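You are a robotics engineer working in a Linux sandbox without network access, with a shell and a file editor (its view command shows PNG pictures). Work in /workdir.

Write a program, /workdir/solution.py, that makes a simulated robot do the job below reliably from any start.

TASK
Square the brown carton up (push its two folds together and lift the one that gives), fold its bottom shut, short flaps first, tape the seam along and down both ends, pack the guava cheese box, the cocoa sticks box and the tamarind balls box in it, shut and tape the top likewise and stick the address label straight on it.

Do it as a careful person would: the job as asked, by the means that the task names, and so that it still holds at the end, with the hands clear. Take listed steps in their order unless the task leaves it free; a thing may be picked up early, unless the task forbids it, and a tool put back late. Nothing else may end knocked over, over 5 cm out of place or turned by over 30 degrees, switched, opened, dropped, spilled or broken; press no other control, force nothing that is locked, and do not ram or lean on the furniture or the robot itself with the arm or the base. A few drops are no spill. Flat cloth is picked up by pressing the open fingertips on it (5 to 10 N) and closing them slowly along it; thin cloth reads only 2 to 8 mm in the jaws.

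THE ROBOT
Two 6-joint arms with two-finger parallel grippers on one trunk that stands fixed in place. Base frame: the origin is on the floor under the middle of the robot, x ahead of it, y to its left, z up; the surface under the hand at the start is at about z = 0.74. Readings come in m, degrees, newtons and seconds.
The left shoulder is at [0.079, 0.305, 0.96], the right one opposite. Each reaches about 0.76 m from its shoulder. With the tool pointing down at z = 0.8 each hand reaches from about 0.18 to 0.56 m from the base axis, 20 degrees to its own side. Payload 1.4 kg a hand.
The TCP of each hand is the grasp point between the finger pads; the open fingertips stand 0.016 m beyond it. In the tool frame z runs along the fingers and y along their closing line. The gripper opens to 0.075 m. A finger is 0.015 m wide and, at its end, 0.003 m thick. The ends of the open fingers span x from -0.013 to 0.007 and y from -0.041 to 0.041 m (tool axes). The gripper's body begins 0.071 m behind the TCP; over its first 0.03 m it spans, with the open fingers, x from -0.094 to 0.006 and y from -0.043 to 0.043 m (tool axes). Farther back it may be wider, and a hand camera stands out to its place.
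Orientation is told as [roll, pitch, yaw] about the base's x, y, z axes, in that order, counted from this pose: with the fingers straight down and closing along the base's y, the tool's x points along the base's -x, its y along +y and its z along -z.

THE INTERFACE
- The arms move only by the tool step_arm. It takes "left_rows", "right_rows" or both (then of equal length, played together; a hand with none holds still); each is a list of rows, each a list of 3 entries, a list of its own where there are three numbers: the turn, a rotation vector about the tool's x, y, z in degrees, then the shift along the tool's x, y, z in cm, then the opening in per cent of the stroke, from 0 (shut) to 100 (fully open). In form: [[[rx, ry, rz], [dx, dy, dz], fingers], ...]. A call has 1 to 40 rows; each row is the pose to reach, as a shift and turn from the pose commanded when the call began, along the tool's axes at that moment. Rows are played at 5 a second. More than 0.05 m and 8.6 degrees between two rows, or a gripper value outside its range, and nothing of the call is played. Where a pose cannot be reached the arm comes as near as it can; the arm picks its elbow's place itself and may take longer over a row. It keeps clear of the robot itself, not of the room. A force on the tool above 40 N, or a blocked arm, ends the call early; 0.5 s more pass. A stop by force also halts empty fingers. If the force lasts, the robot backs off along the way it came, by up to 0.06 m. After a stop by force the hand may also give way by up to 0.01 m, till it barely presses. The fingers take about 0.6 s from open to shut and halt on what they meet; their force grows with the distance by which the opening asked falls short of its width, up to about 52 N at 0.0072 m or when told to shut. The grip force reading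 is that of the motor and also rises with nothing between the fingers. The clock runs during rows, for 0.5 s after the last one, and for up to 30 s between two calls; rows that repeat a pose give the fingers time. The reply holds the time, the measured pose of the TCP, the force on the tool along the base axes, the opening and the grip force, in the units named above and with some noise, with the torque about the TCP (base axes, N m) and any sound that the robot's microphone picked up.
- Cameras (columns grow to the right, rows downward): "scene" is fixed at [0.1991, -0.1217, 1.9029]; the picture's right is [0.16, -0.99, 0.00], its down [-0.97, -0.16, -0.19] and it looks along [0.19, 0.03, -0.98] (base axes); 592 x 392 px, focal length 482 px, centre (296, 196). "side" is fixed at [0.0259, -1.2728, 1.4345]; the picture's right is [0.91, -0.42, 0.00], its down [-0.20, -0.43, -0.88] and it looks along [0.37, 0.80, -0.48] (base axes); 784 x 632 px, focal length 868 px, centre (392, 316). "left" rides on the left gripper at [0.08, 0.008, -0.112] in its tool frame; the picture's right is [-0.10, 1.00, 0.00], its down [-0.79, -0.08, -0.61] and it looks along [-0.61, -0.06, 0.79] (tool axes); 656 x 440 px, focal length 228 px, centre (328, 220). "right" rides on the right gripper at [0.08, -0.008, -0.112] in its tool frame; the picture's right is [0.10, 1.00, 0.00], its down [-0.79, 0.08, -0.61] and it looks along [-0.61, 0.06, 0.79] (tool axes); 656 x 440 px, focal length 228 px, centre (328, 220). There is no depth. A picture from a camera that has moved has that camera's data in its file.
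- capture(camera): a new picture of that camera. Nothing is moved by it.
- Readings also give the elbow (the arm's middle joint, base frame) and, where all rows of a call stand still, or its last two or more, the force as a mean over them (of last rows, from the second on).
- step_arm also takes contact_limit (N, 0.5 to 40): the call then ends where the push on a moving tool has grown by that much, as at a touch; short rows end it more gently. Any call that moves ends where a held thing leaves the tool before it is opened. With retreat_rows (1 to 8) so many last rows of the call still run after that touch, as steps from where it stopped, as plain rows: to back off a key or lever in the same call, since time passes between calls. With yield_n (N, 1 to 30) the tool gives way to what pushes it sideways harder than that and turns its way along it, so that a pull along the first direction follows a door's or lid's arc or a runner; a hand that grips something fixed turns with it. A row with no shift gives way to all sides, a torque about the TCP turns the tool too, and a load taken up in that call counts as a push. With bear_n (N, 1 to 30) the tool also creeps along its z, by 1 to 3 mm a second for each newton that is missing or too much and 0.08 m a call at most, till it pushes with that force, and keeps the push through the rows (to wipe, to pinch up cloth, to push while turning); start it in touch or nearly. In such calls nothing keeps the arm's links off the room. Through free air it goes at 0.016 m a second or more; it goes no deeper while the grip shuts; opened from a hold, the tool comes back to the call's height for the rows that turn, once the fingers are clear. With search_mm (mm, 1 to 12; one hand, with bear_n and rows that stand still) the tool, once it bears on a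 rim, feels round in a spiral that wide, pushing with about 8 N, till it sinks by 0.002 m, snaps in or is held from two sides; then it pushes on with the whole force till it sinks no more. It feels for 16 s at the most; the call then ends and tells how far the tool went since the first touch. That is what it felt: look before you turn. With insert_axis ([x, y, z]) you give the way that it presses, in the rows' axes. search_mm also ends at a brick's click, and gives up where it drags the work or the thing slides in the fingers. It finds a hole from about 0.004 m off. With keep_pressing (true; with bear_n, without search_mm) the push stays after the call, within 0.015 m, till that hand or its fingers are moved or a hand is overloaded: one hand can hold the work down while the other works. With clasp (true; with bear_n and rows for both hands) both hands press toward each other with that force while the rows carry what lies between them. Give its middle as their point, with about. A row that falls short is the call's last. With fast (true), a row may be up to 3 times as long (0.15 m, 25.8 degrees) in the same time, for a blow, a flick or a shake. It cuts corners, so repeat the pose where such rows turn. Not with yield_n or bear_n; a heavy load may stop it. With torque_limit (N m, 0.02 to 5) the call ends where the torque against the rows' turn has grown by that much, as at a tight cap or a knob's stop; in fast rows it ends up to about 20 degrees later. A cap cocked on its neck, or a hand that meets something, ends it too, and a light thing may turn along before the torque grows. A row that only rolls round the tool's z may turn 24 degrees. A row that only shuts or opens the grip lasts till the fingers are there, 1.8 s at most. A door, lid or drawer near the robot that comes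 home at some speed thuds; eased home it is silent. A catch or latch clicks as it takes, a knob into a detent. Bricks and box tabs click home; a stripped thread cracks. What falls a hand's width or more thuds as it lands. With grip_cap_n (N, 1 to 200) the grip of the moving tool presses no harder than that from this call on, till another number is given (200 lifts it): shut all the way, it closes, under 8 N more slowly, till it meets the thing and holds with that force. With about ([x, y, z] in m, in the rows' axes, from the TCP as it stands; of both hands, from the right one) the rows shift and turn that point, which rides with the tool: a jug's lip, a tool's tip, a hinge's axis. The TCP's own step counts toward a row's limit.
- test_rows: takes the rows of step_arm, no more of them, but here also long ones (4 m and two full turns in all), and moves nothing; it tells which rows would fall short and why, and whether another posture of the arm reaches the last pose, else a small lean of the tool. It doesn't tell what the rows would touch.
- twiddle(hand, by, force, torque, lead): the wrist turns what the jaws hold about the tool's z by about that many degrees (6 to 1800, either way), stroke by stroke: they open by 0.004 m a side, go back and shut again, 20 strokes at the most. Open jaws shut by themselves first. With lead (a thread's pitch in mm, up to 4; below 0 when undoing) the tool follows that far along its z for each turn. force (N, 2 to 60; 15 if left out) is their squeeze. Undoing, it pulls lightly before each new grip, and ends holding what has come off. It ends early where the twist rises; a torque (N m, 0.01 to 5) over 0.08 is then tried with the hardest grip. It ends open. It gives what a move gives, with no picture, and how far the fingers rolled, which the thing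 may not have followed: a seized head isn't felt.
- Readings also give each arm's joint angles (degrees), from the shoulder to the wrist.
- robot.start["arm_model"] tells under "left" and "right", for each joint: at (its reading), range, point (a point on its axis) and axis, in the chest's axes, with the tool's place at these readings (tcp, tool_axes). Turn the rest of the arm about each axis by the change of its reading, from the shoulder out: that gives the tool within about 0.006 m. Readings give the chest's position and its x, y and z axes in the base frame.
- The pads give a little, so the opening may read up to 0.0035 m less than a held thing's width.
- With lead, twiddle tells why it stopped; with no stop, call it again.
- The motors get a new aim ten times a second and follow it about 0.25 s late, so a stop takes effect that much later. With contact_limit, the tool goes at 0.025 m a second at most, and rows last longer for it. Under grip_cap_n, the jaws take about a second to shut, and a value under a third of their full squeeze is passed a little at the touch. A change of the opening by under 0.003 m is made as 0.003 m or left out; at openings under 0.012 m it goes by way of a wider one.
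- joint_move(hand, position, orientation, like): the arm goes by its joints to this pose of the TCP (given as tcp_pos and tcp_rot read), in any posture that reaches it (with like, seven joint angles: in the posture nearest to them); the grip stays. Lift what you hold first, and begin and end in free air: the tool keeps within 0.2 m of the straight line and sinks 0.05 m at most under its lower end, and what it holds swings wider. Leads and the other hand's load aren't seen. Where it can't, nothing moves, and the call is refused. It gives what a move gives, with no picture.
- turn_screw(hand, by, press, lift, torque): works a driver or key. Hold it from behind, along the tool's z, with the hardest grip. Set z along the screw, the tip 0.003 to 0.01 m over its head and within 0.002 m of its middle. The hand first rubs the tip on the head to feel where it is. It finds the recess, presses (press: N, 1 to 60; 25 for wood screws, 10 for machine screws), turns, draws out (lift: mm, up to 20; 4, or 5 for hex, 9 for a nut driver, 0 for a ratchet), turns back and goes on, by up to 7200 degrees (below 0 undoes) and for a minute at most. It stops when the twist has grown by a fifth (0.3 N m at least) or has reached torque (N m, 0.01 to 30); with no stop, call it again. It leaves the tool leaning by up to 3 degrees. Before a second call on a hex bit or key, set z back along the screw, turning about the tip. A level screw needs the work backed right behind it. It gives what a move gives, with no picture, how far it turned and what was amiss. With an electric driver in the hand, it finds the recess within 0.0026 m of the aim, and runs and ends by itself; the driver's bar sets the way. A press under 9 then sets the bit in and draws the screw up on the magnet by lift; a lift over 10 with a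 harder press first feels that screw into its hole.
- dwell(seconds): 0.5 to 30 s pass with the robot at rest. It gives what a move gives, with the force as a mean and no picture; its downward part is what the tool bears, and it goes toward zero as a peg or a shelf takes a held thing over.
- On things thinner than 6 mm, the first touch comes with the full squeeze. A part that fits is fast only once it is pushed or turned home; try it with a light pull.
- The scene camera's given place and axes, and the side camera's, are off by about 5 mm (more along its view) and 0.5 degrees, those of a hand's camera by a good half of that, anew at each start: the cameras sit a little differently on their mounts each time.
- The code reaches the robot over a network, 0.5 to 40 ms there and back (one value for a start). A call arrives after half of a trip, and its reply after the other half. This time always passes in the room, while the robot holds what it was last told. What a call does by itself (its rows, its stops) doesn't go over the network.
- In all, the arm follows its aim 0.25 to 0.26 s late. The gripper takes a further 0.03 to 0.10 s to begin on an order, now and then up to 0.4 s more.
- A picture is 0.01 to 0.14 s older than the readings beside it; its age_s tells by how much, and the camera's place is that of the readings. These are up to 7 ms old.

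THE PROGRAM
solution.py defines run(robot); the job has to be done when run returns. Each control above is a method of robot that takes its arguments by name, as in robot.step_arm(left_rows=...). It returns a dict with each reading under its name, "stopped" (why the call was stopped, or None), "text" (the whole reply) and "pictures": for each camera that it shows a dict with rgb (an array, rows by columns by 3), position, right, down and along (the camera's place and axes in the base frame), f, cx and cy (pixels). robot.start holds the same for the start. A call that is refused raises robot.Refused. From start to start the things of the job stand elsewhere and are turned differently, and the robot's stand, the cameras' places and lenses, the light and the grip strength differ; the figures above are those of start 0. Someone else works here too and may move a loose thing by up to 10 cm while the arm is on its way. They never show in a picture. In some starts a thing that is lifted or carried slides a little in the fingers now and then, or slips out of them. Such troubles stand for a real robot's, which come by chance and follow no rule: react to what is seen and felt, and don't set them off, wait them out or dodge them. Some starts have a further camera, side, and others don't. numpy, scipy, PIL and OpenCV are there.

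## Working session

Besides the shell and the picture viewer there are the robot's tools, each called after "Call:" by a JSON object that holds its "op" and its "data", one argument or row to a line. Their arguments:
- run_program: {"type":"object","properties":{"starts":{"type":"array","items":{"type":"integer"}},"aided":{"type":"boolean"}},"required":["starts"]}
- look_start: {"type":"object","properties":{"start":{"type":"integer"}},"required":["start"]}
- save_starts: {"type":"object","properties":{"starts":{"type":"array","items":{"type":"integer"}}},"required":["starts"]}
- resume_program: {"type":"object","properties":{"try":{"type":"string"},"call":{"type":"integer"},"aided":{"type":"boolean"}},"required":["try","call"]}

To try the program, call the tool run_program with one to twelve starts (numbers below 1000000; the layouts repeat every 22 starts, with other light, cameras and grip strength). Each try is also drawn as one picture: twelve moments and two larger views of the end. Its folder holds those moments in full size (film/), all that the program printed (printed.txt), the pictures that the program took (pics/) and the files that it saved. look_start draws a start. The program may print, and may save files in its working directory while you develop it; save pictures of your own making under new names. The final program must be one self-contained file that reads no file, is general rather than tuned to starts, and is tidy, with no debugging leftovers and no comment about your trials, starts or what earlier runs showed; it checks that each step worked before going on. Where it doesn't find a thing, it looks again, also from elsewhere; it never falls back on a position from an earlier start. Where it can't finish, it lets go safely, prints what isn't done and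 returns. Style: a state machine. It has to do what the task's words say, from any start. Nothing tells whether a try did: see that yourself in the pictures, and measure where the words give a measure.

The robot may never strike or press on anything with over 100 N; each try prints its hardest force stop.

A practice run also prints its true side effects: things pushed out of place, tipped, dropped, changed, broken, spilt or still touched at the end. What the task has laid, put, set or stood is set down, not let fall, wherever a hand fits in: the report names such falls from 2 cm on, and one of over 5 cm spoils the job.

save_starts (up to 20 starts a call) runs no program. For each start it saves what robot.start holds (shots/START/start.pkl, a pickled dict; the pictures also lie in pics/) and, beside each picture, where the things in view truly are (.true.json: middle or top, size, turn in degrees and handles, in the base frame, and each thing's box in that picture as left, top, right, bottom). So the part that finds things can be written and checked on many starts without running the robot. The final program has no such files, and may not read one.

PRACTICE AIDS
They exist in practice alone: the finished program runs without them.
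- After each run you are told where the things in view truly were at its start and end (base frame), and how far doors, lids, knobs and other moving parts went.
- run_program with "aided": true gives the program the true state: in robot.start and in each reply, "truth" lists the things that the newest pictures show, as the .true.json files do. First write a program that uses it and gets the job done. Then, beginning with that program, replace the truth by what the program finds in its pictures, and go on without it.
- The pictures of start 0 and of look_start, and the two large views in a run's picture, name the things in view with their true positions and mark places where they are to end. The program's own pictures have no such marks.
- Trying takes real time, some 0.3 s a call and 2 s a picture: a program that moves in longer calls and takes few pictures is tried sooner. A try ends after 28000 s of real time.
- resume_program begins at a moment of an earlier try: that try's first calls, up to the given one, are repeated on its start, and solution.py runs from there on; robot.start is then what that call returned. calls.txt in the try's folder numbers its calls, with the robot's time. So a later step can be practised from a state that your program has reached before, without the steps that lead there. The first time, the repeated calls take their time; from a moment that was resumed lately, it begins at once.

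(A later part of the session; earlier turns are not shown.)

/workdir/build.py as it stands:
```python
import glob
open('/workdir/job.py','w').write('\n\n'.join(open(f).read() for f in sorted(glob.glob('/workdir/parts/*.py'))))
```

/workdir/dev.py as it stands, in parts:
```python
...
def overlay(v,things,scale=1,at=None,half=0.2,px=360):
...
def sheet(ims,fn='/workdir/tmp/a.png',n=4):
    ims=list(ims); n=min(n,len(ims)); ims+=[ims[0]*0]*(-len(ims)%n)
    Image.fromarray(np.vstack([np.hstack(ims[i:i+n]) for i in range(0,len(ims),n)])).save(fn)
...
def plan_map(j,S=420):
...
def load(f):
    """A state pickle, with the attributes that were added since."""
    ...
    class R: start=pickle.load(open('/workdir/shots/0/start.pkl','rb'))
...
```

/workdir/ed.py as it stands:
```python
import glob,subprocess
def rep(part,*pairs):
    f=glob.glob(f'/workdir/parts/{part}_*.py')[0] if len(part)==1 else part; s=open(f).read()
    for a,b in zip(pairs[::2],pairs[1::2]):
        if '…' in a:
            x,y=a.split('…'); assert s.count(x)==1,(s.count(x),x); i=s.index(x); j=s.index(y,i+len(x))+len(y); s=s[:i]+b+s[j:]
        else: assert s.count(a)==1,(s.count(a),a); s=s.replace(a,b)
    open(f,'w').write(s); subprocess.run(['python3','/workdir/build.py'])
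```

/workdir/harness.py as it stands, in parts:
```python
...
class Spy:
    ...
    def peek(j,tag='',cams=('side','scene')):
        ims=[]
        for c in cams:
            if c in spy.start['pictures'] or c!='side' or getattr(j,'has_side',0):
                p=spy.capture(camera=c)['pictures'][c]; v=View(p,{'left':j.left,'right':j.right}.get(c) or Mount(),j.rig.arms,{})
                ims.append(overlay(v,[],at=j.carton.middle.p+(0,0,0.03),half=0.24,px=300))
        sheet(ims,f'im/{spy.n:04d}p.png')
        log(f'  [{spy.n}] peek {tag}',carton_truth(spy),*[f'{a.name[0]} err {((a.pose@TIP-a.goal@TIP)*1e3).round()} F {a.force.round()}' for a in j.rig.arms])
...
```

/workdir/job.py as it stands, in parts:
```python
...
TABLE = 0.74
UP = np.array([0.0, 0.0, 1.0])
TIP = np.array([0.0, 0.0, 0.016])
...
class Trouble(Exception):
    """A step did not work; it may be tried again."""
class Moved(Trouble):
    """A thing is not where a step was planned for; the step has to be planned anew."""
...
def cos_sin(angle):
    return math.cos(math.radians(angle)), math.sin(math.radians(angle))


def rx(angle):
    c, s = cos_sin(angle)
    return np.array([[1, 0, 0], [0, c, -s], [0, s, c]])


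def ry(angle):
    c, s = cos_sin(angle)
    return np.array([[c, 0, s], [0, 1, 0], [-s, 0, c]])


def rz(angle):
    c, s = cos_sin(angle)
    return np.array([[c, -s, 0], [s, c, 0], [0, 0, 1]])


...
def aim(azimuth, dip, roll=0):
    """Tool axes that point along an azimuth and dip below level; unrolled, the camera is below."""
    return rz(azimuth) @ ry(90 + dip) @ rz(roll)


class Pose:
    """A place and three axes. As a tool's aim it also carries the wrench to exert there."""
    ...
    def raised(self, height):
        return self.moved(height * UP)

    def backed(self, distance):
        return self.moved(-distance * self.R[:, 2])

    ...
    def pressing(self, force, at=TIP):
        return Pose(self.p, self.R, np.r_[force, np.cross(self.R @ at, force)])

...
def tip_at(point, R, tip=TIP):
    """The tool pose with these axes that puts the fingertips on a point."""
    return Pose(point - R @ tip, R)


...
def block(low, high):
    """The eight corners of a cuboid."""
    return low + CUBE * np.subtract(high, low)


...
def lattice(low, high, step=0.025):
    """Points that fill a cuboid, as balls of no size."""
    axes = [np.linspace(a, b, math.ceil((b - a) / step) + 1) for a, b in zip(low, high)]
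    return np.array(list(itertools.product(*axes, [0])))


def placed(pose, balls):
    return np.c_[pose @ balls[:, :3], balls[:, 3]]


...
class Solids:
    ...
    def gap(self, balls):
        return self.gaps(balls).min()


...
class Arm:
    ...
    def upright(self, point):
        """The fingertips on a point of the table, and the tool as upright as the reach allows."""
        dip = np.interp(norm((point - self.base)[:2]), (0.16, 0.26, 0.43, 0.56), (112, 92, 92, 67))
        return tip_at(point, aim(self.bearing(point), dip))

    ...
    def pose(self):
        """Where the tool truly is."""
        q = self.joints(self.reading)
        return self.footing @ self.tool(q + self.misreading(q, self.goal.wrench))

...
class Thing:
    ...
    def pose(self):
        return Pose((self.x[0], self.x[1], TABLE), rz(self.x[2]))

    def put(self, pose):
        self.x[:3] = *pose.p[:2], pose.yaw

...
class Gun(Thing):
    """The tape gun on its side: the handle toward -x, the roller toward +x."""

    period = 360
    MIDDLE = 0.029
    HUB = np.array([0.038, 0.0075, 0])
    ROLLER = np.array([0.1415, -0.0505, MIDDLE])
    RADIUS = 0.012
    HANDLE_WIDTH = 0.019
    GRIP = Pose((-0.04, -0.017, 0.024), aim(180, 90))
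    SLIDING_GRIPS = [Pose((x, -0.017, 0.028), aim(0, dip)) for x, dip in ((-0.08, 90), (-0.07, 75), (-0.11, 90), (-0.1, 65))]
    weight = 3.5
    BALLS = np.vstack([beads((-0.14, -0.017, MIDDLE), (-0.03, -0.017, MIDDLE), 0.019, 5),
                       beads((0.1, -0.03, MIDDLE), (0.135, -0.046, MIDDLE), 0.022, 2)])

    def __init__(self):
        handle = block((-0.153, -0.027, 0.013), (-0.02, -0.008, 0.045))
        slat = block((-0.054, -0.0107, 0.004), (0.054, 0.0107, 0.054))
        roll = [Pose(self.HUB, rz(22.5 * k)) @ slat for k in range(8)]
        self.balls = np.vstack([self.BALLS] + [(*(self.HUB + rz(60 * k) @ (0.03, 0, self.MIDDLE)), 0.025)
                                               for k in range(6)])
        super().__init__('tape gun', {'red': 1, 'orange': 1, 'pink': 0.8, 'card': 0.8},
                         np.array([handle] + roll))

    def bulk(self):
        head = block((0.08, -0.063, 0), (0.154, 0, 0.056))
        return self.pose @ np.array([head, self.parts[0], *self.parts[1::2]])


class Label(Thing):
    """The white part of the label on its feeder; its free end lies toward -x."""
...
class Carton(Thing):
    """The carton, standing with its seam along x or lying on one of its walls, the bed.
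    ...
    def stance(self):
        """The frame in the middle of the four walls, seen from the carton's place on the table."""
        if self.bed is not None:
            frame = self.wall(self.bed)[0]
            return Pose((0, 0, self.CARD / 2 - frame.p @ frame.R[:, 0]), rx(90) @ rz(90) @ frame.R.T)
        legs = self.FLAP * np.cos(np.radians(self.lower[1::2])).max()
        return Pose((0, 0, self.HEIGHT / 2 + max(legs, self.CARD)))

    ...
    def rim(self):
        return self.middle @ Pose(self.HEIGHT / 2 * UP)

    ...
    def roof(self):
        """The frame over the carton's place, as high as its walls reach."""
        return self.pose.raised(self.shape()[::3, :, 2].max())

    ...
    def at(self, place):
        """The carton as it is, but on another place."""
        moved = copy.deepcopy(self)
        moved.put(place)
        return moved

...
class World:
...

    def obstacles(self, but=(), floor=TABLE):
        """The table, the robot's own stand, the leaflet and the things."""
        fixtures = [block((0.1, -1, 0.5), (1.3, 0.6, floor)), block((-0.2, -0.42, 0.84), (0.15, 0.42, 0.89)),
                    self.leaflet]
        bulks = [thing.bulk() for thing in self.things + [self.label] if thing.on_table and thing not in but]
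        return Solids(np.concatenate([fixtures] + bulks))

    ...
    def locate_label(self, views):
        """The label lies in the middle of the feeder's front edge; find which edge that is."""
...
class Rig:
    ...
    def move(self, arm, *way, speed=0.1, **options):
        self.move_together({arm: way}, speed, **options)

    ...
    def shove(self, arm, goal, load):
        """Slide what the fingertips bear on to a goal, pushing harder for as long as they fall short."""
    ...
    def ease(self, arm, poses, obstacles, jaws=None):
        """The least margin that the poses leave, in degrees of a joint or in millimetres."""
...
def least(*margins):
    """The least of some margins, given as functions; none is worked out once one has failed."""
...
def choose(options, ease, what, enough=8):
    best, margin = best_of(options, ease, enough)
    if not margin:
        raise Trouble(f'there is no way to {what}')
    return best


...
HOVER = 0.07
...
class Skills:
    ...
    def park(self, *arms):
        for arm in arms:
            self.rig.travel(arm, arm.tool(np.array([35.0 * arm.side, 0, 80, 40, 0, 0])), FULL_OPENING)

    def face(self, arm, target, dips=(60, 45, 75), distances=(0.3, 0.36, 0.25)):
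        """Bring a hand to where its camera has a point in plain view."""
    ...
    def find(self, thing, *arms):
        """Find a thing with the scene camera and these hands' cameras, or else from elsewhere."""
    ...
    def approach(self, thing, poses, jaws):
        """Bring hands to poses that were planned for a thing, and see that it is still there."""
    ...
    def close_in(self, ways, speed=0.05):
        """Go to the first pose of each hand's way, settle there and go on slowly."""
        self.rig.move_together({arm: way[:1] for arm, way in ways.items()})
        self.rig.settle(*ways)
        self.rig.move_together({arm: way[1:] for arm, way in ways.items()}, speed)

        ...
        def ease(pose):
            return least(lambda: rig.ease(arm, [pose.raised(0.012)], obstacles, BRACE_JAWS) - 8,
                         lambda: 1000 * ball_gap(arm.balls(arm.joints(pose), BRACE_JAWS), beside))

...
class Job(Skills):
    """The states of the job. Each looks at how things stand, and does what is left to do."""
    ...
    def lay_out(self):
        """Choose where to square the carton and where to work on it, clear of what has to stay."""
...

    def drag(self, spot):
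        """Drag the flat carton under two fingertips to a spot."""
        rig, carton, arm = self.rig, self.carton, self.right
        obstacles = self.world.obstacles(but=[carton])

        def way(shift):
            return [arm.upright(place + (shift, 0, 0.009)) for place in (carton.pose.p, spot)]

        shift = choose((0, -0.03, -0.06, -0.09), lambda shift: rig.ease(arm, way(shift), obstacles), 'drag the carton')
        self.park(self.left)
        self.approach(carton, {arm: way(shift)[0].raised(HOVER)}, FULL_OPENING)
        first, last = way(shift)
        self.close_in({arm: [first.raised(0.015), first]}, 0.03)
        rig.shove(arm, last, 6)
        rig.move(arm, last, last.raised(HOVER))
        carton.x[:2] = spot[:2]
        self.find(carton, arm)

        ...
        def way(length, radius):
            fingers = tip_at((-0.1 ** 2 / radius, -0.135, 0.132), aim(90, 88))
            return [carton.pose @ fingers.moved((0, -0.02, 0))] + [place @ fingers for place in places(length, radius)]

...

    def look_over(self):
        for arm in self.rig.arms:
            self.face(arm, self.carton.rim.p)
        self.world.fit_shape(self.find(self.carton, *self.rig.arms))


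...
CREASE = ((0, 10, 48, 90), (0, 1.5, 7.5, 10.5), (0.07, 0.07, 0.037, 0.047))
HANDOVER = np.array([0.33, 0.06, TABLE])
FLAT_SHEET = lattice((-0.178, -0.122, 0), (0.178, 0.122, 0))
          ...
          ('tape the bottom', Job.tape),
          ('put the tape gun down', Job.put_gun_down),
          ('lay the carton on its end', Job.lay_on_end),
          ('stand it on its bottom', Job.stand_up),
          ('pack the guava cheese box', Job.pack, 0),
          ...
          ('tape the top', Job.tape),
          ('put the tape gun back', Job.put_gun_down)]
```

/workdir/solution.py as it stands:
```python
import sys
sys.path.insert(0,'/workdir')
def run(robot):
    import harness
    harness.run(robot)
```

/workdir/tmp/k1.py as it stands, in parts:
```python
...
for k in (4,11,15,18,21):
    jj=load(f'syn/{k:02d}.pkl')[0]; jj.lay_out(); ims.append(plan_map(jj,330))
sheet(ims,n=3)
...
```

View /workdir/tmp/a.png

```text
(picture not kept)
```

```bash
cd /workdir; grep -l -i "label" runs/*/solution.py runs/*/*.py body.py tmp/*.py 2>/dev/null | tail; ls runs/093_start0; cat body.py | head -70; python3 - <<'EOF'
import json,glob
for f in glob.glob('/workdir/shots/0/pics/*scene*.true.json'):
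    T=json.load(open(f))
    for t in (T if isinstance(T,list) else T.get('things',T)):
        if 'label' in str(t): print(t)
EOF
```

```text
tmp/col.py
tmp/g2.py
tmp/k1.py
tmp/v2.py
tmp/v3.py
tmp/v4.py
tmp/v5.py
tmp/v7.py
tmp/v8.py
calls.txt
film
film.png
im
log.txt
pics
printed.txt
solution.py
st
from rig import *
def line(a,b,r,n): return [np.r_[np.array(a)+(np.array(b)-a)*t,r] for t in np.linspace(0,1,n)]
import functools
@functools.cache
def hand_balls(h,o):
    S=[]
    for s in(1,-1):
        y=lambda t:s*(o/2+t)
        S+=[(0,y(.002),.012,.004),(-.002,y(.004),0,.007),(-.004,y(.006),-.016,.01),(-.024,y(.006),-.018,.008)]
        S+=line((-.006,y(.011),-.036),(-.04,y(.011),-.036),.013,3)+line((-.006,y(.012),-.056),(-.083,y(.012),-.056),.013,4)
        S+=line((-.01,s*.027,-.086),(-.078,s*.027,-.086),.02,3)
    S+=line((-.044,0,-.11),(-.044,0,-.166),.036,3)
    c=0.008 if h=='left' else -0.008
    S+=[(.088,c,-.122,.019)]+line((.01,c,-.145),(.06,c,-.13),.008,4)
    return np.array(S)
def body(h,P,o=0.0):
    q=ik(h,P.p,P.R); S=hand_balls(h,o).copy(); S[:,:3]=P@S[:,:3]
    if q is None: return S
    sh,el,w4,w5,_,_=chain(h,q); A=rz(q[0]); x=A@ry(q[1]+q[2]+q[3])@[1,0,0]; up=A@ry(q[1]+q[2])@[-0.06,0,0]
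    arm=line(w5-0.045*x,w5-0.08*x,.036,2)+line(w4,(w4+w5)/2,.04,2)+line(w4,el+up,.055,7)[1:]+line(el,sh,.045,7)
    return np.vstack([S,arm])
GUN=np.array(line((-.14,-.017,0),(-.03,-.017,0),.02,5)+[(.038+.03*np.cos(a),.0075+.03*np.sin(a),0,.031) for a in np.arange(6)*np.pi/3]+[(x,y,z,.013) for x,y in((.1415,-.0505),(.125,-.03),(.1,-.035)) for z in(-.018,0,.018)])
def moved(P,S): return np.c_[P@S[:,:3],S[:,3]]
def gap(A,B): return (np.linalg.norm(A[:,None,:3]-B[None,:,:3],axis=2)-A[:,None,3]-B[None,:,3]).min()
def boxgap(S,P,lo,hi):
    p=P.inv()@S[:,:3]; d=np.maximum(lo-p,p-hi)
    return (np.linalg.norm(np.maximum(d,0),axis=1)+np.minimum(d.max(1),0)-S[:,3]).min()
I=Pose([0,0,0],np.eye(3))
def plate(S): return boxgap(S,I,np.array([-.2,-.42,.84]),np.array([.15,.42,.89]))
def cartongap(S,M,ang,skip=(),H=0.17):
    """clearance of spheres from walls and flaps (ang by k)"""
    g=[]
    for k in range(4):
        Hk=hinge(M,k); w=(0.067,0.103)[k%2]
        g.append(boxgap(S,Hk,np.array([-.002,-w,-H]),np.array([.002,w,0])))
        if k not in skip: g.append(boxgap(S,Hk@Pose([0,0,0],ry(ang[k])),np.array([-.002,-w,0]),np.array([.002,w,.07])))
    return min(g)
{'name': 'address label', 'centre': [0.603, 0.012, 0.815], 'size': [0.06, 0.09, 0.0], 'yaw': -104.0, 'tilt': 0, 'foot_top_z': [0.814, 0.816], 'box': [250, 85, 288, 127]}
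```

```bash
cd /workdir; grep -l "aim(80,55,60)" runs/*/*.py *.py tmp/*.py; f=$(grep -l "aim(80,55,60)" runs/*/*.py | tail -1); [ -n "$f" ] && cat $f | cut -c1-220 | head -50; cat > tmp/k2.py <<'EOF'
from dev import *
ims=[]
for f in ['092_start0/im/0415.pkl','092_start0/im/0446.pkl','093_start0/im/0576.pkl']:
    w,t,views,T=pickle.load(open('runs/'+f,'rb'))
    ims+=[overlay(v,[],at=w.label.pose@(0,0,0.07),half=0.08,px=400) for v in views[1:]]
sheet(ims,n=4)
EOF
python3 tmp/k2.py
```

```text
(no output)
```

View /workdir/tmp/a.png

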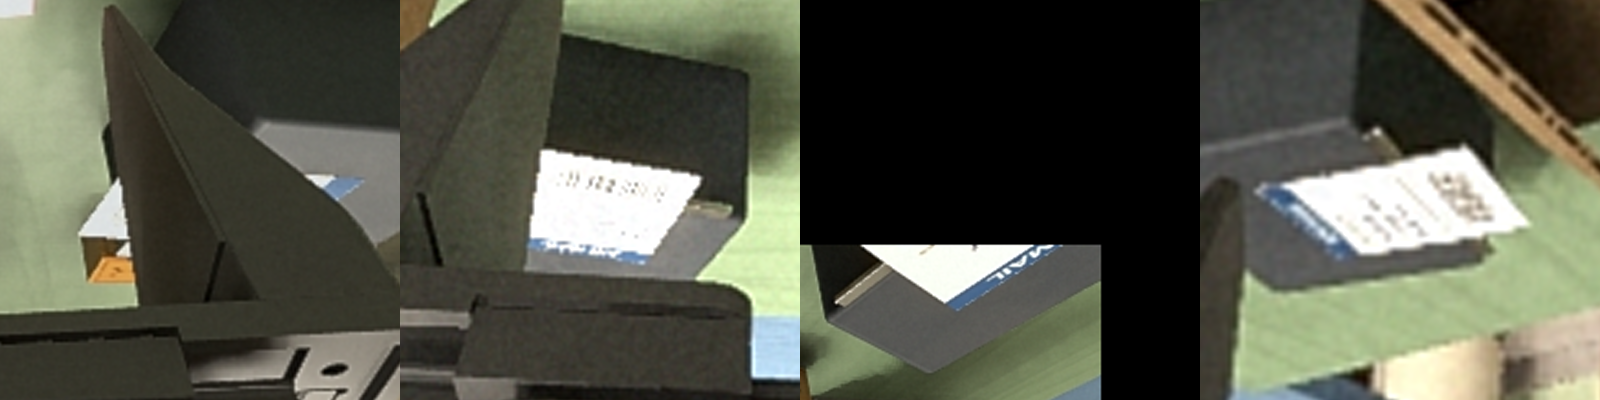

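```bash
cd /workdir; cat > tmp/k3.py <<'EOF'
from dev import *
def grip(slant,side):
    c,s=cos_sin(slant); return tip_at((-0.027-0.005*abs(s),-0.014*s,0),aim(slant,0,90*side))
SL=(-90,-60,-40,-20,0,20,40,60,75,90)
for k in range(22):
    j=load(f'syn/{k:02d}.pkl')[0]; j.lay_out(); c=j.carton; c.bed=None; c.put(j.bench); c.x[3:]=90; rig=j.rig
    for b in j.world.boxes: b.on_table=False
    O=j.world.obstacles([j.label]); out=[]; lay=[]
    for arm in rig.arms:
      for slant in SL:
        for side in (-1,1):
            g=grip(slant,side); L=j.label.pose.raised(0.075)
            e1,dip=max((rig.ease(arm,[P,P.backed(0.04)],O,0.026),dip) for dip in (10,18,26) for P in [tip_at(L@(g@TIP),L.R@aim(slant,dip,90*side))])
            e2,w=max((rig.ease(arm,[P,P.backed(0.04),P.raised(0.03)],O,0.015),(turn,y)) for turn in (0,180) for y in (-0.035,0.035) for P in [c.roof@Pose((0,y,0),rz(turn))@Pose((0.045,0,0),ry(18))@Pose((-0.045,0,0))@g])
            if min(e1,e2)>0: out.append(f'{arm.name[0]}{slant}{"+-"[side<0]}:{e1:.0f}@{dip},{e2:.0f}')
            elif e1>0 and k in (1,13,17): out.append(f'({arm.name[0]}{slant}{"+-"[side<0]}:{e1:.0f}@{dip},{e2:.0f})')
            if e2>0: lay.append(f'{arm.name[0]}{slant}{"+-"[side<0]}:{e2:.0f}{w}')
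    print(k,*out)
    if k==1: print('   lay',*lay)
EOF
python3 tmp/k3.py
```

```text
0 l0-:8@26,7 l20-:0@26,7
1 (l-60-:14@26,-31) (l-40-:13@26,-36) (l0+:6@26,-1) l20+:27@26,6 l40+:18@26,3 (r0-:8@26,-52) (r20-:7@26,-20) (r20+:0@18,-2) (r40-:18@26,-26) (r40+:18@18,-7) (r60-:14@26,-4) (r75-:18@26,-11) (r90-:5@26,-8)
   lay l0-:7(0, -0.035) l20-:7(0, 0.035) l20+:6(0, -0.035) l40-:5(0, -0.035) l40+:3(0, -0.035) r-40+:5(180, 0.035) r-20+:7(180, 0.035) r0+:7(180, -0.035)
2 l0-:42@26,7 l20-:29@26,7 l20+:27@26,6 l40-:16@26,5 l40+:28@26,5
3 l0-:16@18,7 l20-:9@10,7 l20+:33@26,6 r0+:15@18,7
4 l0-:12@26,7 r0+:6@10,7
5 l0-:19@26,7 l20-:3@18,7 l20+:10@26,6 r0+:8@10,7
6 l0-:8@18,7 r0+:7@10,7
7
8 l0-:17@26,7 l20-:6@26,7 l20+:36@26,6 l40+:26@26,5 r0+:1@10,7
9 l0-:16@26,7 l20-:0@10,7 l20+:32@26,6 l40+:9@26,5 r0+:10@10,7
10 l0-:12@26,7 l20+:22@26,6 l40+:3@26,5 r0+:15@10,7
11 l0-:9@26,7
12 l20+:26@26,6 l40+:3@26,6 r0+:11@10,7
13 (r40-:0@26,-29) (r60-:12@26,-4) (r60+:13@26,-15) (r75-:3@18,-7) (r75+:3@26,-2)
14
15 l0-:10@26,7
16 l0-:12@26,7 r0+:6@10,7
17 (l-60-:13@26,-33) (l0+:7@26,-1) l20+:17@26,6 (r20-:3@26,-20) (r20+:12@26,-4) (r40-:28@26,-29) (r40+:25@26,-7) (r60-:17@26,-4) (r60+:14@26,-15) (r75-:10@18,-7) (r75+:3@26,-2)
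18
19 l0-:7@26,7 r0+:1@10,7
20 l0-:15@26,7 l20+:2@26,6 r0+:10@10,7
21
```

```bash
cd /workdir; cat > tmp/k3.py <<'EOF'
from dev import *
def grip(slant,side):
    c,s=cos_sin(slant); return tip_at((-0.027-0.005*abs(s),-0.014*s,0),aim(slant,0,90*side))
SL=(-90,-75,-60,-40,-20,-10,0,10,20,40,60,75,90); ims=[]
for k in (7,13,14,18,21):
    j=load(f'syn/{k:02d}.pkl')[0]; j.lay_out(); c=j.carton; c.bed=None; c.put(j.bench); c.x[3:]=90; rig=j.rig
    for b in j.world.boxes: b.on_table=False
    O=j.world.obstacles([j.label]); out=[]; lay=[]; ims.append(plan_map(j,330))
    for arm in rig.arms:
      for slant in SL:
        for side in (-1,1):
            g=grip(slant,side); L=j.label.pose.raised(0.075)
            e1,dip=max((min(5,rig.ease(arm,[P,P.backed(0.035)],O,0.026)),-dip) for dip in (10,18,26,34,42) for P in [tip_at(L@(g@TIP),L.R@aim(slant,dip,90*side))])
            e2,w=max((rig.ease(arm,[P,P.backed(0.03),P.raised(0.03)],O,0.015),(turn,y,t)) for turn in (0,180) for y in (-0.035,0.035) for t in (0,8) for P in [c.roof@Pose((0,y,0),rz(turn))@Pose((0.045,0,0),ry(20)@rx(-t*np.sign(slant)))@Pose((-0.045,0,0))@g])
            if e1>0: out.append(f'{arm.name[0]}{slant}{"+-"[side<0]}:{e1:.0f}@{-dip}'+'*'*int(e2>0))
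            if e2>0: lay.append(f'{arm.name[0]}{slant}{"+-"[side<0]}:{e2:.0f}{w}')
    print(k,*out)
    if k==13: print('   lay',*lay)
sheet(ims,n=3)
EOF
python3 tmp/k3.py
```

```text
7 l-90-:3@42 l-75-:5@42 l-75+:5@26* l-60-:5@26 l-60+:5@26 l-40-:5@26 l-40+:5@26 l-20-:4@18* r-40-:5@10* r-20-:5@10 r-10-:5@26 r0-:5@26 r10-:5@34 r20-:5@42
13 l-90-:3@42 l-20+:5@42 l-10+:5@42 l0+:5@42 l10+:5@42* l20+:5@42* l40+:5@34* r-20-:5@42 r-10-:5@42 r0-:0@42 r10+:2@42* r20-:1@42 r20+:5@42 r40-:5@34 r40+:5@34 r60-:5@26* r60+:5@26 r75-:4@18* r75+:5@42 r90+:3@42
   lay l-90+:1(180, 0.035, 8) l-75+:10(180, -0.035, 8) l-20-:14(0, -0.035, 8) l-10-:13(0, -0.035, 8) l0-:11(0, 0.035, 8) l10-:12(0, -0.035, 0) l10+:9(0, -0.035, 8) l20-:14(0, 0.035, 8) l20+:14(0, -0.035, 8) l40-:15(0, -0.035, 8) l40+:15(0, -0.035, 8) l60-:15(0, -0.035, 8) l60+:9(0, -0.035, 8) l75-:15(0, -0.035, 8) l90-:1(0, 0.035, 8) r-60-:1(180, 0.035, 8) r-60+:9(180, 0.035, 8) r-40-:8(180, 0.035, 8) r-40+:15(180, 0.035, 8) r-20+:14(180, -0.035, 8) r-10+:12(180, -0.035, 0) r0+:11(180, 0.035, 8) r10+:13(180, -0.035, 8) r60-:13(0, 0.035, 8) r75-:10(0, -0.035, 8) r90-:1(0, 0.035, 8)
14 l-90-:3@42 l-90+:5@18* l-75-:5@42 l-75+:5@18 l-60-:5@26 l-40-:5@26 r-60-:5@26 r-40-:5@26 r-20-:5@34 r-10-:5@42 r40+:5@26 r60+:1@26
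18 l-75-:5@42 l-75+:5@10* l-60-:5@10 l-60+:5@10 l-40-:5@10 l-20-:5@26* l-10-:5@26* l0-:4@34* l0+:5@42 l10+:5@42* l20+:5@42* r-20-:5@26 r-10-:5@26 r0-:5@42 r10-:5@42 r10+:5@42* r20-:2@42 r20+:5@42* r40+:5@34 r60+:5@26 r75+:5@42
21 l-90-:3@42 l-75-:5@42 l-60-:5@18 l-60+:5@26 l-40-:5@26 l-40+:5@26 l-20-:5@26* l-20+:5@18 l-10-:5@26* l-10+:5@18 l0+:5@42 l10+:0@42* r-20-:5@10 r-10-:5@10 r-10+:5@10* r0-:5@26 r0+:0@34* r10-:5@26 r10+:0@42* r20-:5@26 r40-:5@34 r60-:3@34* r60+:0@42 r75+:5@42 r90+:1@42
```

View /workdir/tmp/a.png

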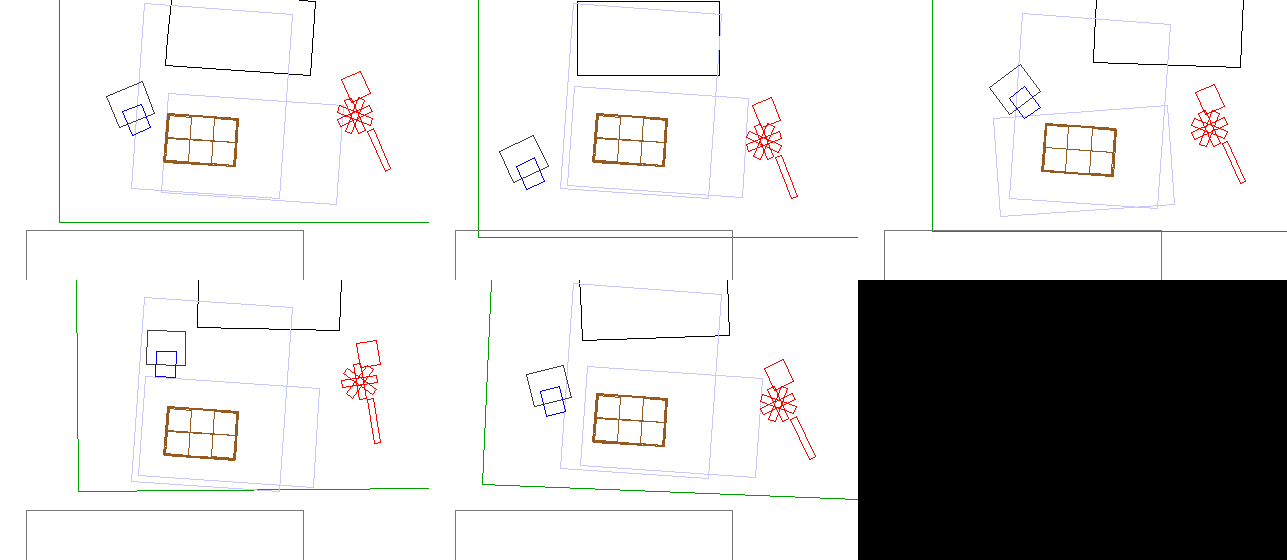

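```bash
cd /workdir; cat parts/d_vision.py
```

```text
# ------------------------------------------------------------------------------ vision

# Tints as log(red / green) and log(blue / green), counted from the table's own.
TINTS = {'table': [(0, 0), (-0.02, -0.1)],
         'card': [(0.36, -0.12), (0.31, -0.04), (0.42, -0.28)],
         'orange': [(0.55, -0.55), (0.62, -1.0), (0.7, -1.6)],
         'pink': [(0.45, 0.25), (0.68, 0.29), (0.95, 0.36)],
         'red': [(0.95, 0.12), (1.4, 0.05)],
         'green': [(-0.17, -0.06), (-0.3, -0.22), (-0.55, -0.4)],
         'grey': [(0.12, 0.24), (0.19, 0.17)],
         'blue': [(-0.15, 0.5)]}
COLOURS = list(TINTS) + ['white']
FINGERTIPS = np.array([(0.005, -0.0394, 0.016), (0.005, 0.0394, 0.016)])


class Mount:
    """The calibration of a fixed camera: its shift and its turn."""

    def __init__(self):
        self.x = np.zeros(6)
        self.sigma = np.array([0.005, 0.005, 0.01, 0.5, 0.5, 0.5])


class View:
    """One picture, sorted into colours, with the camera's pose and the arms' bulk at that time."""

    def __init__(self, picture, owner, arms, table_tints):
        self.rgb, self.owner = np.asarray(picture['rgb']), owner
        self.size = self.rgb.shape[:2]
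        self.focal, self.centre = picture['f'], np.array([picture['cx'], picture['cy']]) - 0.5
        axes = np.column_stack([picture['right'], picture['down'], picture['along']])
        self.told = Pose(picture['position'], Rotation.from_matrix(axes).as_matrix())
        self.postures = {arm: (arm.joints(arm.footing.inverse() @ arm.pose) - arm.x[:6], arm.opening)
                         for arm in arms}
        if owner in arms:
            self.told = owner.reading.inverse() @ self.told
        self.colour = self.sort_colours(table_tints.setdefault(owner, []))
        self.robot = None
        self.mask_robot()

    @property
    def mount(self):
        return self.told @ Pose(self.owner.x[-6:-3], rotation(self.owner.x[-3:]))

    @property
    def pose(self):
        if self.owner not in self.postures:
            return self.mount
        arm = self.owner
        return arm.footing @ arm.tool(self.postures[arm][0] + arm.x[:6]) @ self.mount

    def project(self, points, pose=None):
        """The pixels of points, and their depths."""
        local = (pose or self.pose).inverse() @ points
        depth = local[..., 2]
        return self.centre + self.focal * local[..., :2] / np.maximum(depth, 0.01)[..., None], depth

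    def on_table(self, pixels):
        """Where the rays of pixels meet the table's plane."""
        pose = self.pose
        rays = np.c_[(pixels - self.centre) / self.focal, np.ones(len(pixels))] @ pose.R.T
        return pose.p + rays * (TABLE - pose.p[2]) / np.minimum(rays[:, 2:], -1e-3)

    def sort_colours(self, known_tints):
        logs = np.log(cv2.GaussianBlur(self.rgb.astype(np.float32), (0, 0), 0.7) + 4)
        tint = logs[..., [0, 2, 1]] - logs[..., 1:2] * (1, 1, 0)
        rows, columns = np.mgrid[:self.size[0]:4, :self.size[1]:4].reshape(2, -1)
        sample, spots = tint[rows, columns], self.on_table(np.c_[columns, rows])
        green = ((np.abs(spots[:, :2] - (0.45, -0.2)) < (0.14, 0.45)).all(1)
                 & (sample[:, 0] < 0.01) & (sample[:, :2].sum(1) < -0.18))
        if green.sum() > 150:
            known_tints.append(np.median(sample[green], 0))
        if not known_tints:
            return np.full(self.size, COLOURS.index('blue'))
        tint -= np.median(known_tints, 0)
        kinds = [(k, shade) for k, shades in enumerate(TINTS.values()) for shade in shades]
        distances = [(tint[..., 0] - u) ** 2 + 0.6 * (tint[..., 1] - v) ** 2 for _, (u, v) in kinds]
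        colour = np.array([k for k, _ in kinds])[np.argmin(distances, 0)]
        colour[(colour == COLOURS.index('grey')) & (tint[..., 2] > 0.05)] = COLOURS.index('white')
        return colour.astype(np.uint8)

    def shows(self, colour):
        return (self.colour == COLOURS.index(colour)).astype(np.uint8)

    def mask_robot(self):
        self.robot = np.zeros(self.size, np.uint8)
        for arm, (q, opening) in self.postures.items():
            balls = arm.balls(q + arm.x[:6], opening)
            for pixel, depth, radius in zip(*self.project(balls[:, :3]), balls[:, 3]):
                if depth > radius + 0.03:
                    slant = math.hypot(self.focal, norm(pixel - self.centre))
                    cv2.circle(self.robot, pixel.round().astype(int).tolist(),
                               int(slant * (radius + 0.004) / depth) + 2, 1, -1)

    def draw(self, blocks):
        """The blocks' silhouette, and the edges of their outlines as pairs of corner numbers."""
        mask, edges = np.zeros(self.size, np.uint8), []
        for k, (pixels, depths) in enumerate(zip(*self.project(blocks))):
            if depths.min() > 0.02:
                hull = cv2.convexHull(pixels.astype(np.float32), returnPoints=False).ravel()
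                cv2.fillConvexPoly(mask, (pixels[hull] * 16).round().astype(np.int32), 1, shift=4)
                edges += zip(8 * k + hull, 8 * k + np.roll(hull, -1))
        return mask, np.array(edges, int).reshape(-1, 2)

    def evidence(self, thing, others):
        """Per pixel: 1 in the thing's colours, -1 in others, 0 where something may hide it."""
        weights = np.array([thing.colours.get(name, -1) for name in COLOURS], np.float32)
        hidden = self.robot.copy()
        for other in others:
            hidden |= cv2.dilate(self.draw(other.bulk())[0], np.ones((3, 3)))
        return weights[self.colour] * (1 - hidden)

    def outline(self, thing):
        """Pixels round a thing's silhouette, as a function that follows the thing, and their normals."""
        mask, edges = self.draw(thing.blocks())
        corners = self.project(thing.blocks().reshape(-1, 3))[0]
        counts = np.minimum(norm(corners[edges[:, 1]] - corners[edges[:, 0]]) / 3, 25).astype(int)
        first, last = np.repeat(edges, counts, 0).T
        share = np.concatenate([[]] + [(np.arange(n) + 0.5) / n for n in counts])[:, None]
        outward = unit(corners[last] - corners[first])[:, ::-1] * (1, -1)

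        def samples():
            points = thing.blocks().reshape(-1, 3)
            return self.project(points[first] * (1 - share) + points[last] * share)[0]

        outer = look_up(mask, samples() + 2 * outward) == 0
        return lambda: samples()[outer], outward[outer]

    def outline_term(self, thing, evidence, reach):
        """Match the thing's outline to colour steps within reach; gives the misfit's function."""
        samples, outward = self.outline(thing)
        pixels = samples()
        steps = np.arange(-reach - 3, reach + 3) + 0.5
        profile = look_up(evidence, pixels[:, None] + steps[:, None] * outward[:, None])
        windows = np.lib.stride_tricks.sliding_window_view(profile, 6, axis=1)
        contrast = windows @ np.repeat([1 / 6, -1 / 6], 3)
        offsets = np.arange(-reach, reach + 1)
        best = (contrast - 0.15 * np.abs(offsets) / reach).argmax(1)
        each = np.arange(len(best))
        found = pixels + outward * (offsets[best] + windows[each, best].sum(1) / 2)[:, None]
        good = contrast[each, best] > 0.65
        if good.sum() < 4:
            return None
        return lambda: ((samples() - found) * outward).sum(1)[good]


def look_up(image, pixels):
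    """Interpolate an image at a row or at rows of pixels; 0 outside of it."""
    if not pixels.size:
        return np.zeros(pixels.shape[:-1])
    rows = pixels.astype(np.float32).reshape(-1, *pixels.shape[-2:])
    return cv2.remap(image, rows, None, cv2.INTER_LINEAR).reshape(pixels.shape[:-1])


def improve(priors, terms, tolerance):
    """One robust Gauss-Newton step on the x of all that priors names.

    Each term is a function that gives misfits in pixels, with what it depends on.
    """
    slots = [(item, k) for item in priors for k in np.flatnonzero(item.sigma)]
    normal = np.eye(len(slots))
    slope = np.array([(item.x[k] - priors[item][k]) / item.sigma[k] for item, k in slots])
    for function, depends in terms:
        misfit = function()
        jacobian = np.zeros((len(misfit), len(slots)))
        for column, (item, k) in enumerate(slots):
            if item in depends:
                item.x[k] += 1e-3 * item.sigma[k]
                jacobian[:, column] = (function() - misfit) / 1e-3
                item.x[k] -= 1e-3 * item.sigma[k]
        weighted = jacobian.T / (tolerance + misfit ** 2 / tolerance) ** 2
        normal += weighted @ jacobian
        slope += weighted @ misfit
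    for (item, k), step in zip(slots, np.linalg.solve(normal, slope)):
        item.x[k] -= step * item.sigma[k]


def fit(priors, evidence, reaches, extra_terms=()):
    """Fit outlines from coarse to fine; evidence holds an image for each (thing, view)."""
    for reach in reaches:
        terms = [(view.outline_term(thing, image, reach), (thing, view.owner))
                 for (thing, view), image in evidence.items()]
        improve(priors, [term for term in terms if term[0]] + list(extra_terms), reach / 2.5)


def inner_points(thing, count=90):
    """Points spread through the thing, in its own frame."""
    random, parts = np.random.default_rng(0), thing.shape()
    edges = parts[:, [4, 2, 1]] - parts[:, :1]
    volumes = norm(edges).prod(1)
    chosen = random.choice(len(parts), count, p=volumes / volumes.sum())
    return parts[chosen, 0] + np.einsum('ni,nij->nj', random.random((count, 3)), edges[chosen])


def agreement(evidence, points):
    """How well each point of some rows of points lies in the thing's colours, from -1 to 1."""
    total, seen = 0, 0
    for (_, view), image in evidence.items():
        pixels, depths = view.project(points)
        values = look_up(image, pixels) * (depths > 0.03)
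        total, seen = total + values, seen + np.abs(values)
    return total / np.maximum(seen, 1)


def outline_match(evidence, slack=3):
    """The share of the outline in view that has the thing's colours inside and others outside."""
    matches, seen = 0, 10
    for (thing, view), image in evidence.items():
        samples, outward = view.outline(thing)
        inside, outside = (look_up(image, samples() + step * outward) for step in (-slack, slack))
        matches += ((inside > 0.4) & (outside < -0.4)).sum()
        seen += (np.abs(inside * outside) > 0.16).sum()
    return matches / seen


def is_there(thing, evidence):
    """Whether the pictures speak for the thing's place, and little against it."""
    votes = agreement(evidence, thing.pose @ inner_points(thing)[None])
    return (votes > 0.2).mean() > max(0.25, 3 * (votes < -0.2).mean())


def search(thing, evidence, spots, yaws):
    """Put the thing at the spot and the yaw that agree best with the pictures."""
    points = inner_points(thing)
    scores = np.array([agreement(evidence, spots[:, None] + points @ rz(yaw).T).mean(1) for yaw in yaws])
    k, spot = np.unravel_index(scores.argmax(), scores.shape)
    thing.put(Pose(spots[spot], rz(yaws[k])))


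def grid(centre, half_x, half_y, step):
    """Spots on the table round a centre."""
    x, y = np.mgrid[-half_x:half_x + 1e-6:step, -half_y:half_y + 1e-6:step].reshape(2, -1)
    return np.c_[x + centre[0], y + centre[1], np.full(len(x), TABLE)]


def fingertip_term(views):
    """Ties a hand's camera to the open fingers, whose tips stand still in all of its pictures."""
    view = views[0]
    shade = np.median([other.rgb[..., 1] for other in views], 0).astype(np.float32)
    patch = np.dstack(np.meshgrid(np.arange(-20, 20, 0.25), np.arange(-16, 32, 0.25)))
    tips = []
    for expected in view.project(FINGERTIPS, view.told)[0]:
        values = look_up(shade, expected + patch)
        dark, light = np.percentile(values, 4), np.median(values[:80])
        if dark > 0.75 * light:
            raise Trouble(f'the {view.owner.name} camera does not show the fingers')
        finger = (expected + patch)[largest_patch(values < (dark + light) / 2)]
        top = finger[:, 1].min()
        tips.append((finger[finger[:, 1] < top + 2, 0].mean(), top))
    return lambda: np.tile((view.project(FINGERTIPS, view.mount)[0] - tips).ravel(), 10), (view.owner,)
```

```bash
cd /workdir; cat > tmp/e.py <<'EOF'
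from ed import rep
rep('c','''    """The white part of the label on its feeder…0.003, 0.3])
''','''    """The white part of the label. The end that stands out from the feeder lies toward -x."""

    SHEET = block((-0.045, -0.03, -0.0002), (0.033, 0.03, 0.0002))
    JAWS = 0.03

    def __init__(self):
        super().__init__('address label', {'white': 1})
        self.sigma = np.array([0.003, 0.003, 1.0])
        self.stance = Pose(0.075 * UP)

    def shape(self):
        return self.stance @ self.SHEET[None]

    @staticmethod
    def tipped(angle, x):
        """The sheet's frame with its free end raised by an angle, about a line across it."""
        return tip_at((x, 0, 0), ry(angle), (x, 0, 0))

    @staticmethod
    def grip(slant, roll):
        """A tool pose with the fingers flat on the free end."""
        return tip_at((-0.027 - abs(slant) * 1e-4, -slant * 2e-4, 0), aim(slant, 0, roll))
''','''    HANDLE_WIDTH = 0.019
''','')
rep('e','''def obstacles(self, but=(), floor=TABLE):
        """The table, the robot's own stand, the leaflet and the things."""''','''def obstacles(self, but=(), floor=TABLE, also=()):
        """The table, the robot's own stand, the leaflet and the things, with some that are thought of."""''',
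'''for thing in self.things + [self.label] if thing.on_table and thing not in but]''','''for thing in (*self.things, self.label, *also) if thing.on_table and thing not in but]''')
rep('h','''    def drag(self, spot):
        """Drag the flat carton under''','''    def drag(self, spot, height=0.009, load=6):
        """Drag the carton under''','(shift, 0, 0.009))','(shift, 0, height))','rig.shove(arm, last, 6)','rig.shove(arm, last, load)',
'''    def look_over(self):''','''    # -------------------------------------------------------------------------- the label

    def take_label(self):
        """Pinch the label's free end and peel it off; first drag the carton aside if it is in the way."""
        rig, world, carton, label, arm = self.rig, self.world, self.carton, self.label, self.left

        def way_in(tilt, grip):
            pose = label.pose @ label.stance @ label.tipped(tilt, -0.015) @ grip
            return [pose.backed(0.04), pose.backed(0.03), pose]

        def ease(option):
            (shift, tilt), slant, roll = option
            moved, grip = carton.at(carton.pose @ Pose((shift, 0, 0))), label.grip(slant, roll)
            obstacles = world.obstacles([label, carton], also=[moved])
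            return least(lambda: rig.ease(arm, way_in(tilt, grip), obstacles, label.JAWS),
                         lambda: rig.ease(arm, [moved.rim @ LABEL_PLACE @ LABEL_LAYING @ grip], obstacles, 0.015),
                         lambda: 1000 * world.obstacles([carton], TABLE - 0.1).gap(placed(moved.pose, moved.balls)))

        plans = sorted(itertools.product((0, 0.05, 0.1, 0.14), (18, 26, 34, 42)), key=lambda plan: plan[1] + 80 * plan[0])
        self.park(self.right)
        self.face(arm, label.pose @ label.stance.p, distances=(0.22, 0.28))
        if not world.locate_label(self.find(world.feeder, arm)):
            raise Trouble('the label is not on its feeder')
        (shift, tilt), slant, roll = choose(itertools.product(plans, (0, 10, -10, 20, -20, 30), (-90, 90)),
                                            ease, 'take the label', 4)
        if shift:
            self.drag(carton.pose @ (shift + 0.01, 0, 0), carton.rim.p[2] - TABLE, 9)
            raise Moved('the carton has been dragged aside')
        grip = label.grip(slant, roll)
        ready, *way = way_in(tilt, grip)
        self.approach(world.feeder, {arm: ready}, label.JAWS)
        self.close_in({arm: way}, 0.03)
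        rig.grip(arm, 0)
        rig.move(arm, way[-1].backed(0.03).raised(0.03), way[-1].backed(0.04).raised(0.07), speed=0.04)
        if arm.opening < 0.0002:
            raise Trouble('the left hand missed the label')
        arm.load, arm.grip, label.on_table = label, grip, False

    def stick_label(self):
        """Lay the label's far end on the carton, hold it there, let go and press it down all over."""
        rig, carton, label, left, right = self.rig, self.carton, self.label, self.left, self.right

        def press(x, y):
            pose = right.upright(carton.rim @ LABEL_PLACE @ (x, y, 0))
            return [pose.raised(0.012), pose.raised(-0.002).pressing(-8 * UP)]

        laying = LABEL_PLACE @ LABEL_LAYING @ left.grip
        self.approach(carton, {left: (carton.rim @ laying).raised(0.04), right: press(0.03, 0)[0].raised(HOVER)}, 0)
        self.peek('hover',('side','scene','right','left'))
        pose = carton.rim @ laying
        self.close_in({left: [pose.raised(0.025), pose]}, 0.03)
        self.peek('laid',('side','scene','right','left'))
        self.close_in({right: press(0.03, 0)}, 0.03)
        left.load = None
        rig.grip(left, 0.015)
        self.peek('open',('side','scene','right','left'))
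        rig.move(left, pose.backed(0.04), pose.backed(0.07).raised(0.04), speed=0.04)
        self.peek('out',('side','scene','right','left'))
        for spot in itertools.product((0.03, 0, -0.03), (0, 0.02, -0.02)):
            rig.move(right, right.goal.raised(0.015), *press(*spot), speed=0.04)
        rig.move(right, right.goal.raised(HOVER))
        self.peek('done',('side','scene','right','left'))

    def look_over(self):''',
'''HANDOVER =''','''LABEL_PLACE = Pose((0, -0.035, Carton.CARD / 2))
LABEL_LAYING = Label.tipped(21, 0.035)
HANDOVER =''',
'''Job.put_gun_down)]''','''Job.put_gun_down),
          ('take the label', Job.take_label),
          ('stick the label on', Job.stick_label)]''')
rep('c','''    JAWS = 0.03
''','''    JAWS = 0.03
    balls = lattice((-0.045, -0.03, -0.01), (0.045, 0.03, 0))
    weight = 0
''')
EOF
python3 tmp/e.py; python3 dry.py runs/093_start0/st/673.pkl 'take the label'; STEP="take_label:1" CAMS="side left" ./R 093_start0 673 'take the label'
```

```text
/workdir/runs/093_start0/st/673.pklTraceback (most recent call last):
  File "/workdir/dry.py", line 50, in <module>
    for f in fs: go(f,*[a for a in sys.argv[1:] if a not in fs],verbose=len(fs)==1)
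                 ~~^^^^^^^^^^^^^^^^^^^^^^^^^^^^^^^^^^^^^^^^^^^^^^^^^^^^^^^^^^^^^^^^
  File "/workdir/dry.py", line 41, in go
    try: fn(j,*args); break
         ~~^^^^^^^^^
  File "/workdir/job.py", line 1962, in take_label
    if not world.locate_label(self.find(world.feeder, arm)):
           ~~~~~~~~~~~~~~~~~~^^^^^^^^^^^^^^^^^^^^^^^^^^^^^^
  File "/workdir/job.py", line 884, in locate_label
    self.label.put(sides[agreement(evidence, np.array([side @ points for side in sides])).mean(1).argmax()])
                         ~~~~~~~~~~~~~~~~~~~~~~~~~~~~~~~~~~~~~~~~~~~~~~~~~~~~~~~~~~~~~~~~~~~~~^^^
    rcount = _count_reduce_items(arr, axis, keepdims=keepdims, where=where)
    items *= arr.shape[mu.normalize_axis_index(ax, arr.ndim)]
                       ~~~~~~~~~~~~~~~~~~~~~~~^^^^^^^^^^^^^^
numpy.exceptions.AxisError: axis 1 is out of bounds for array of dimension 0
```

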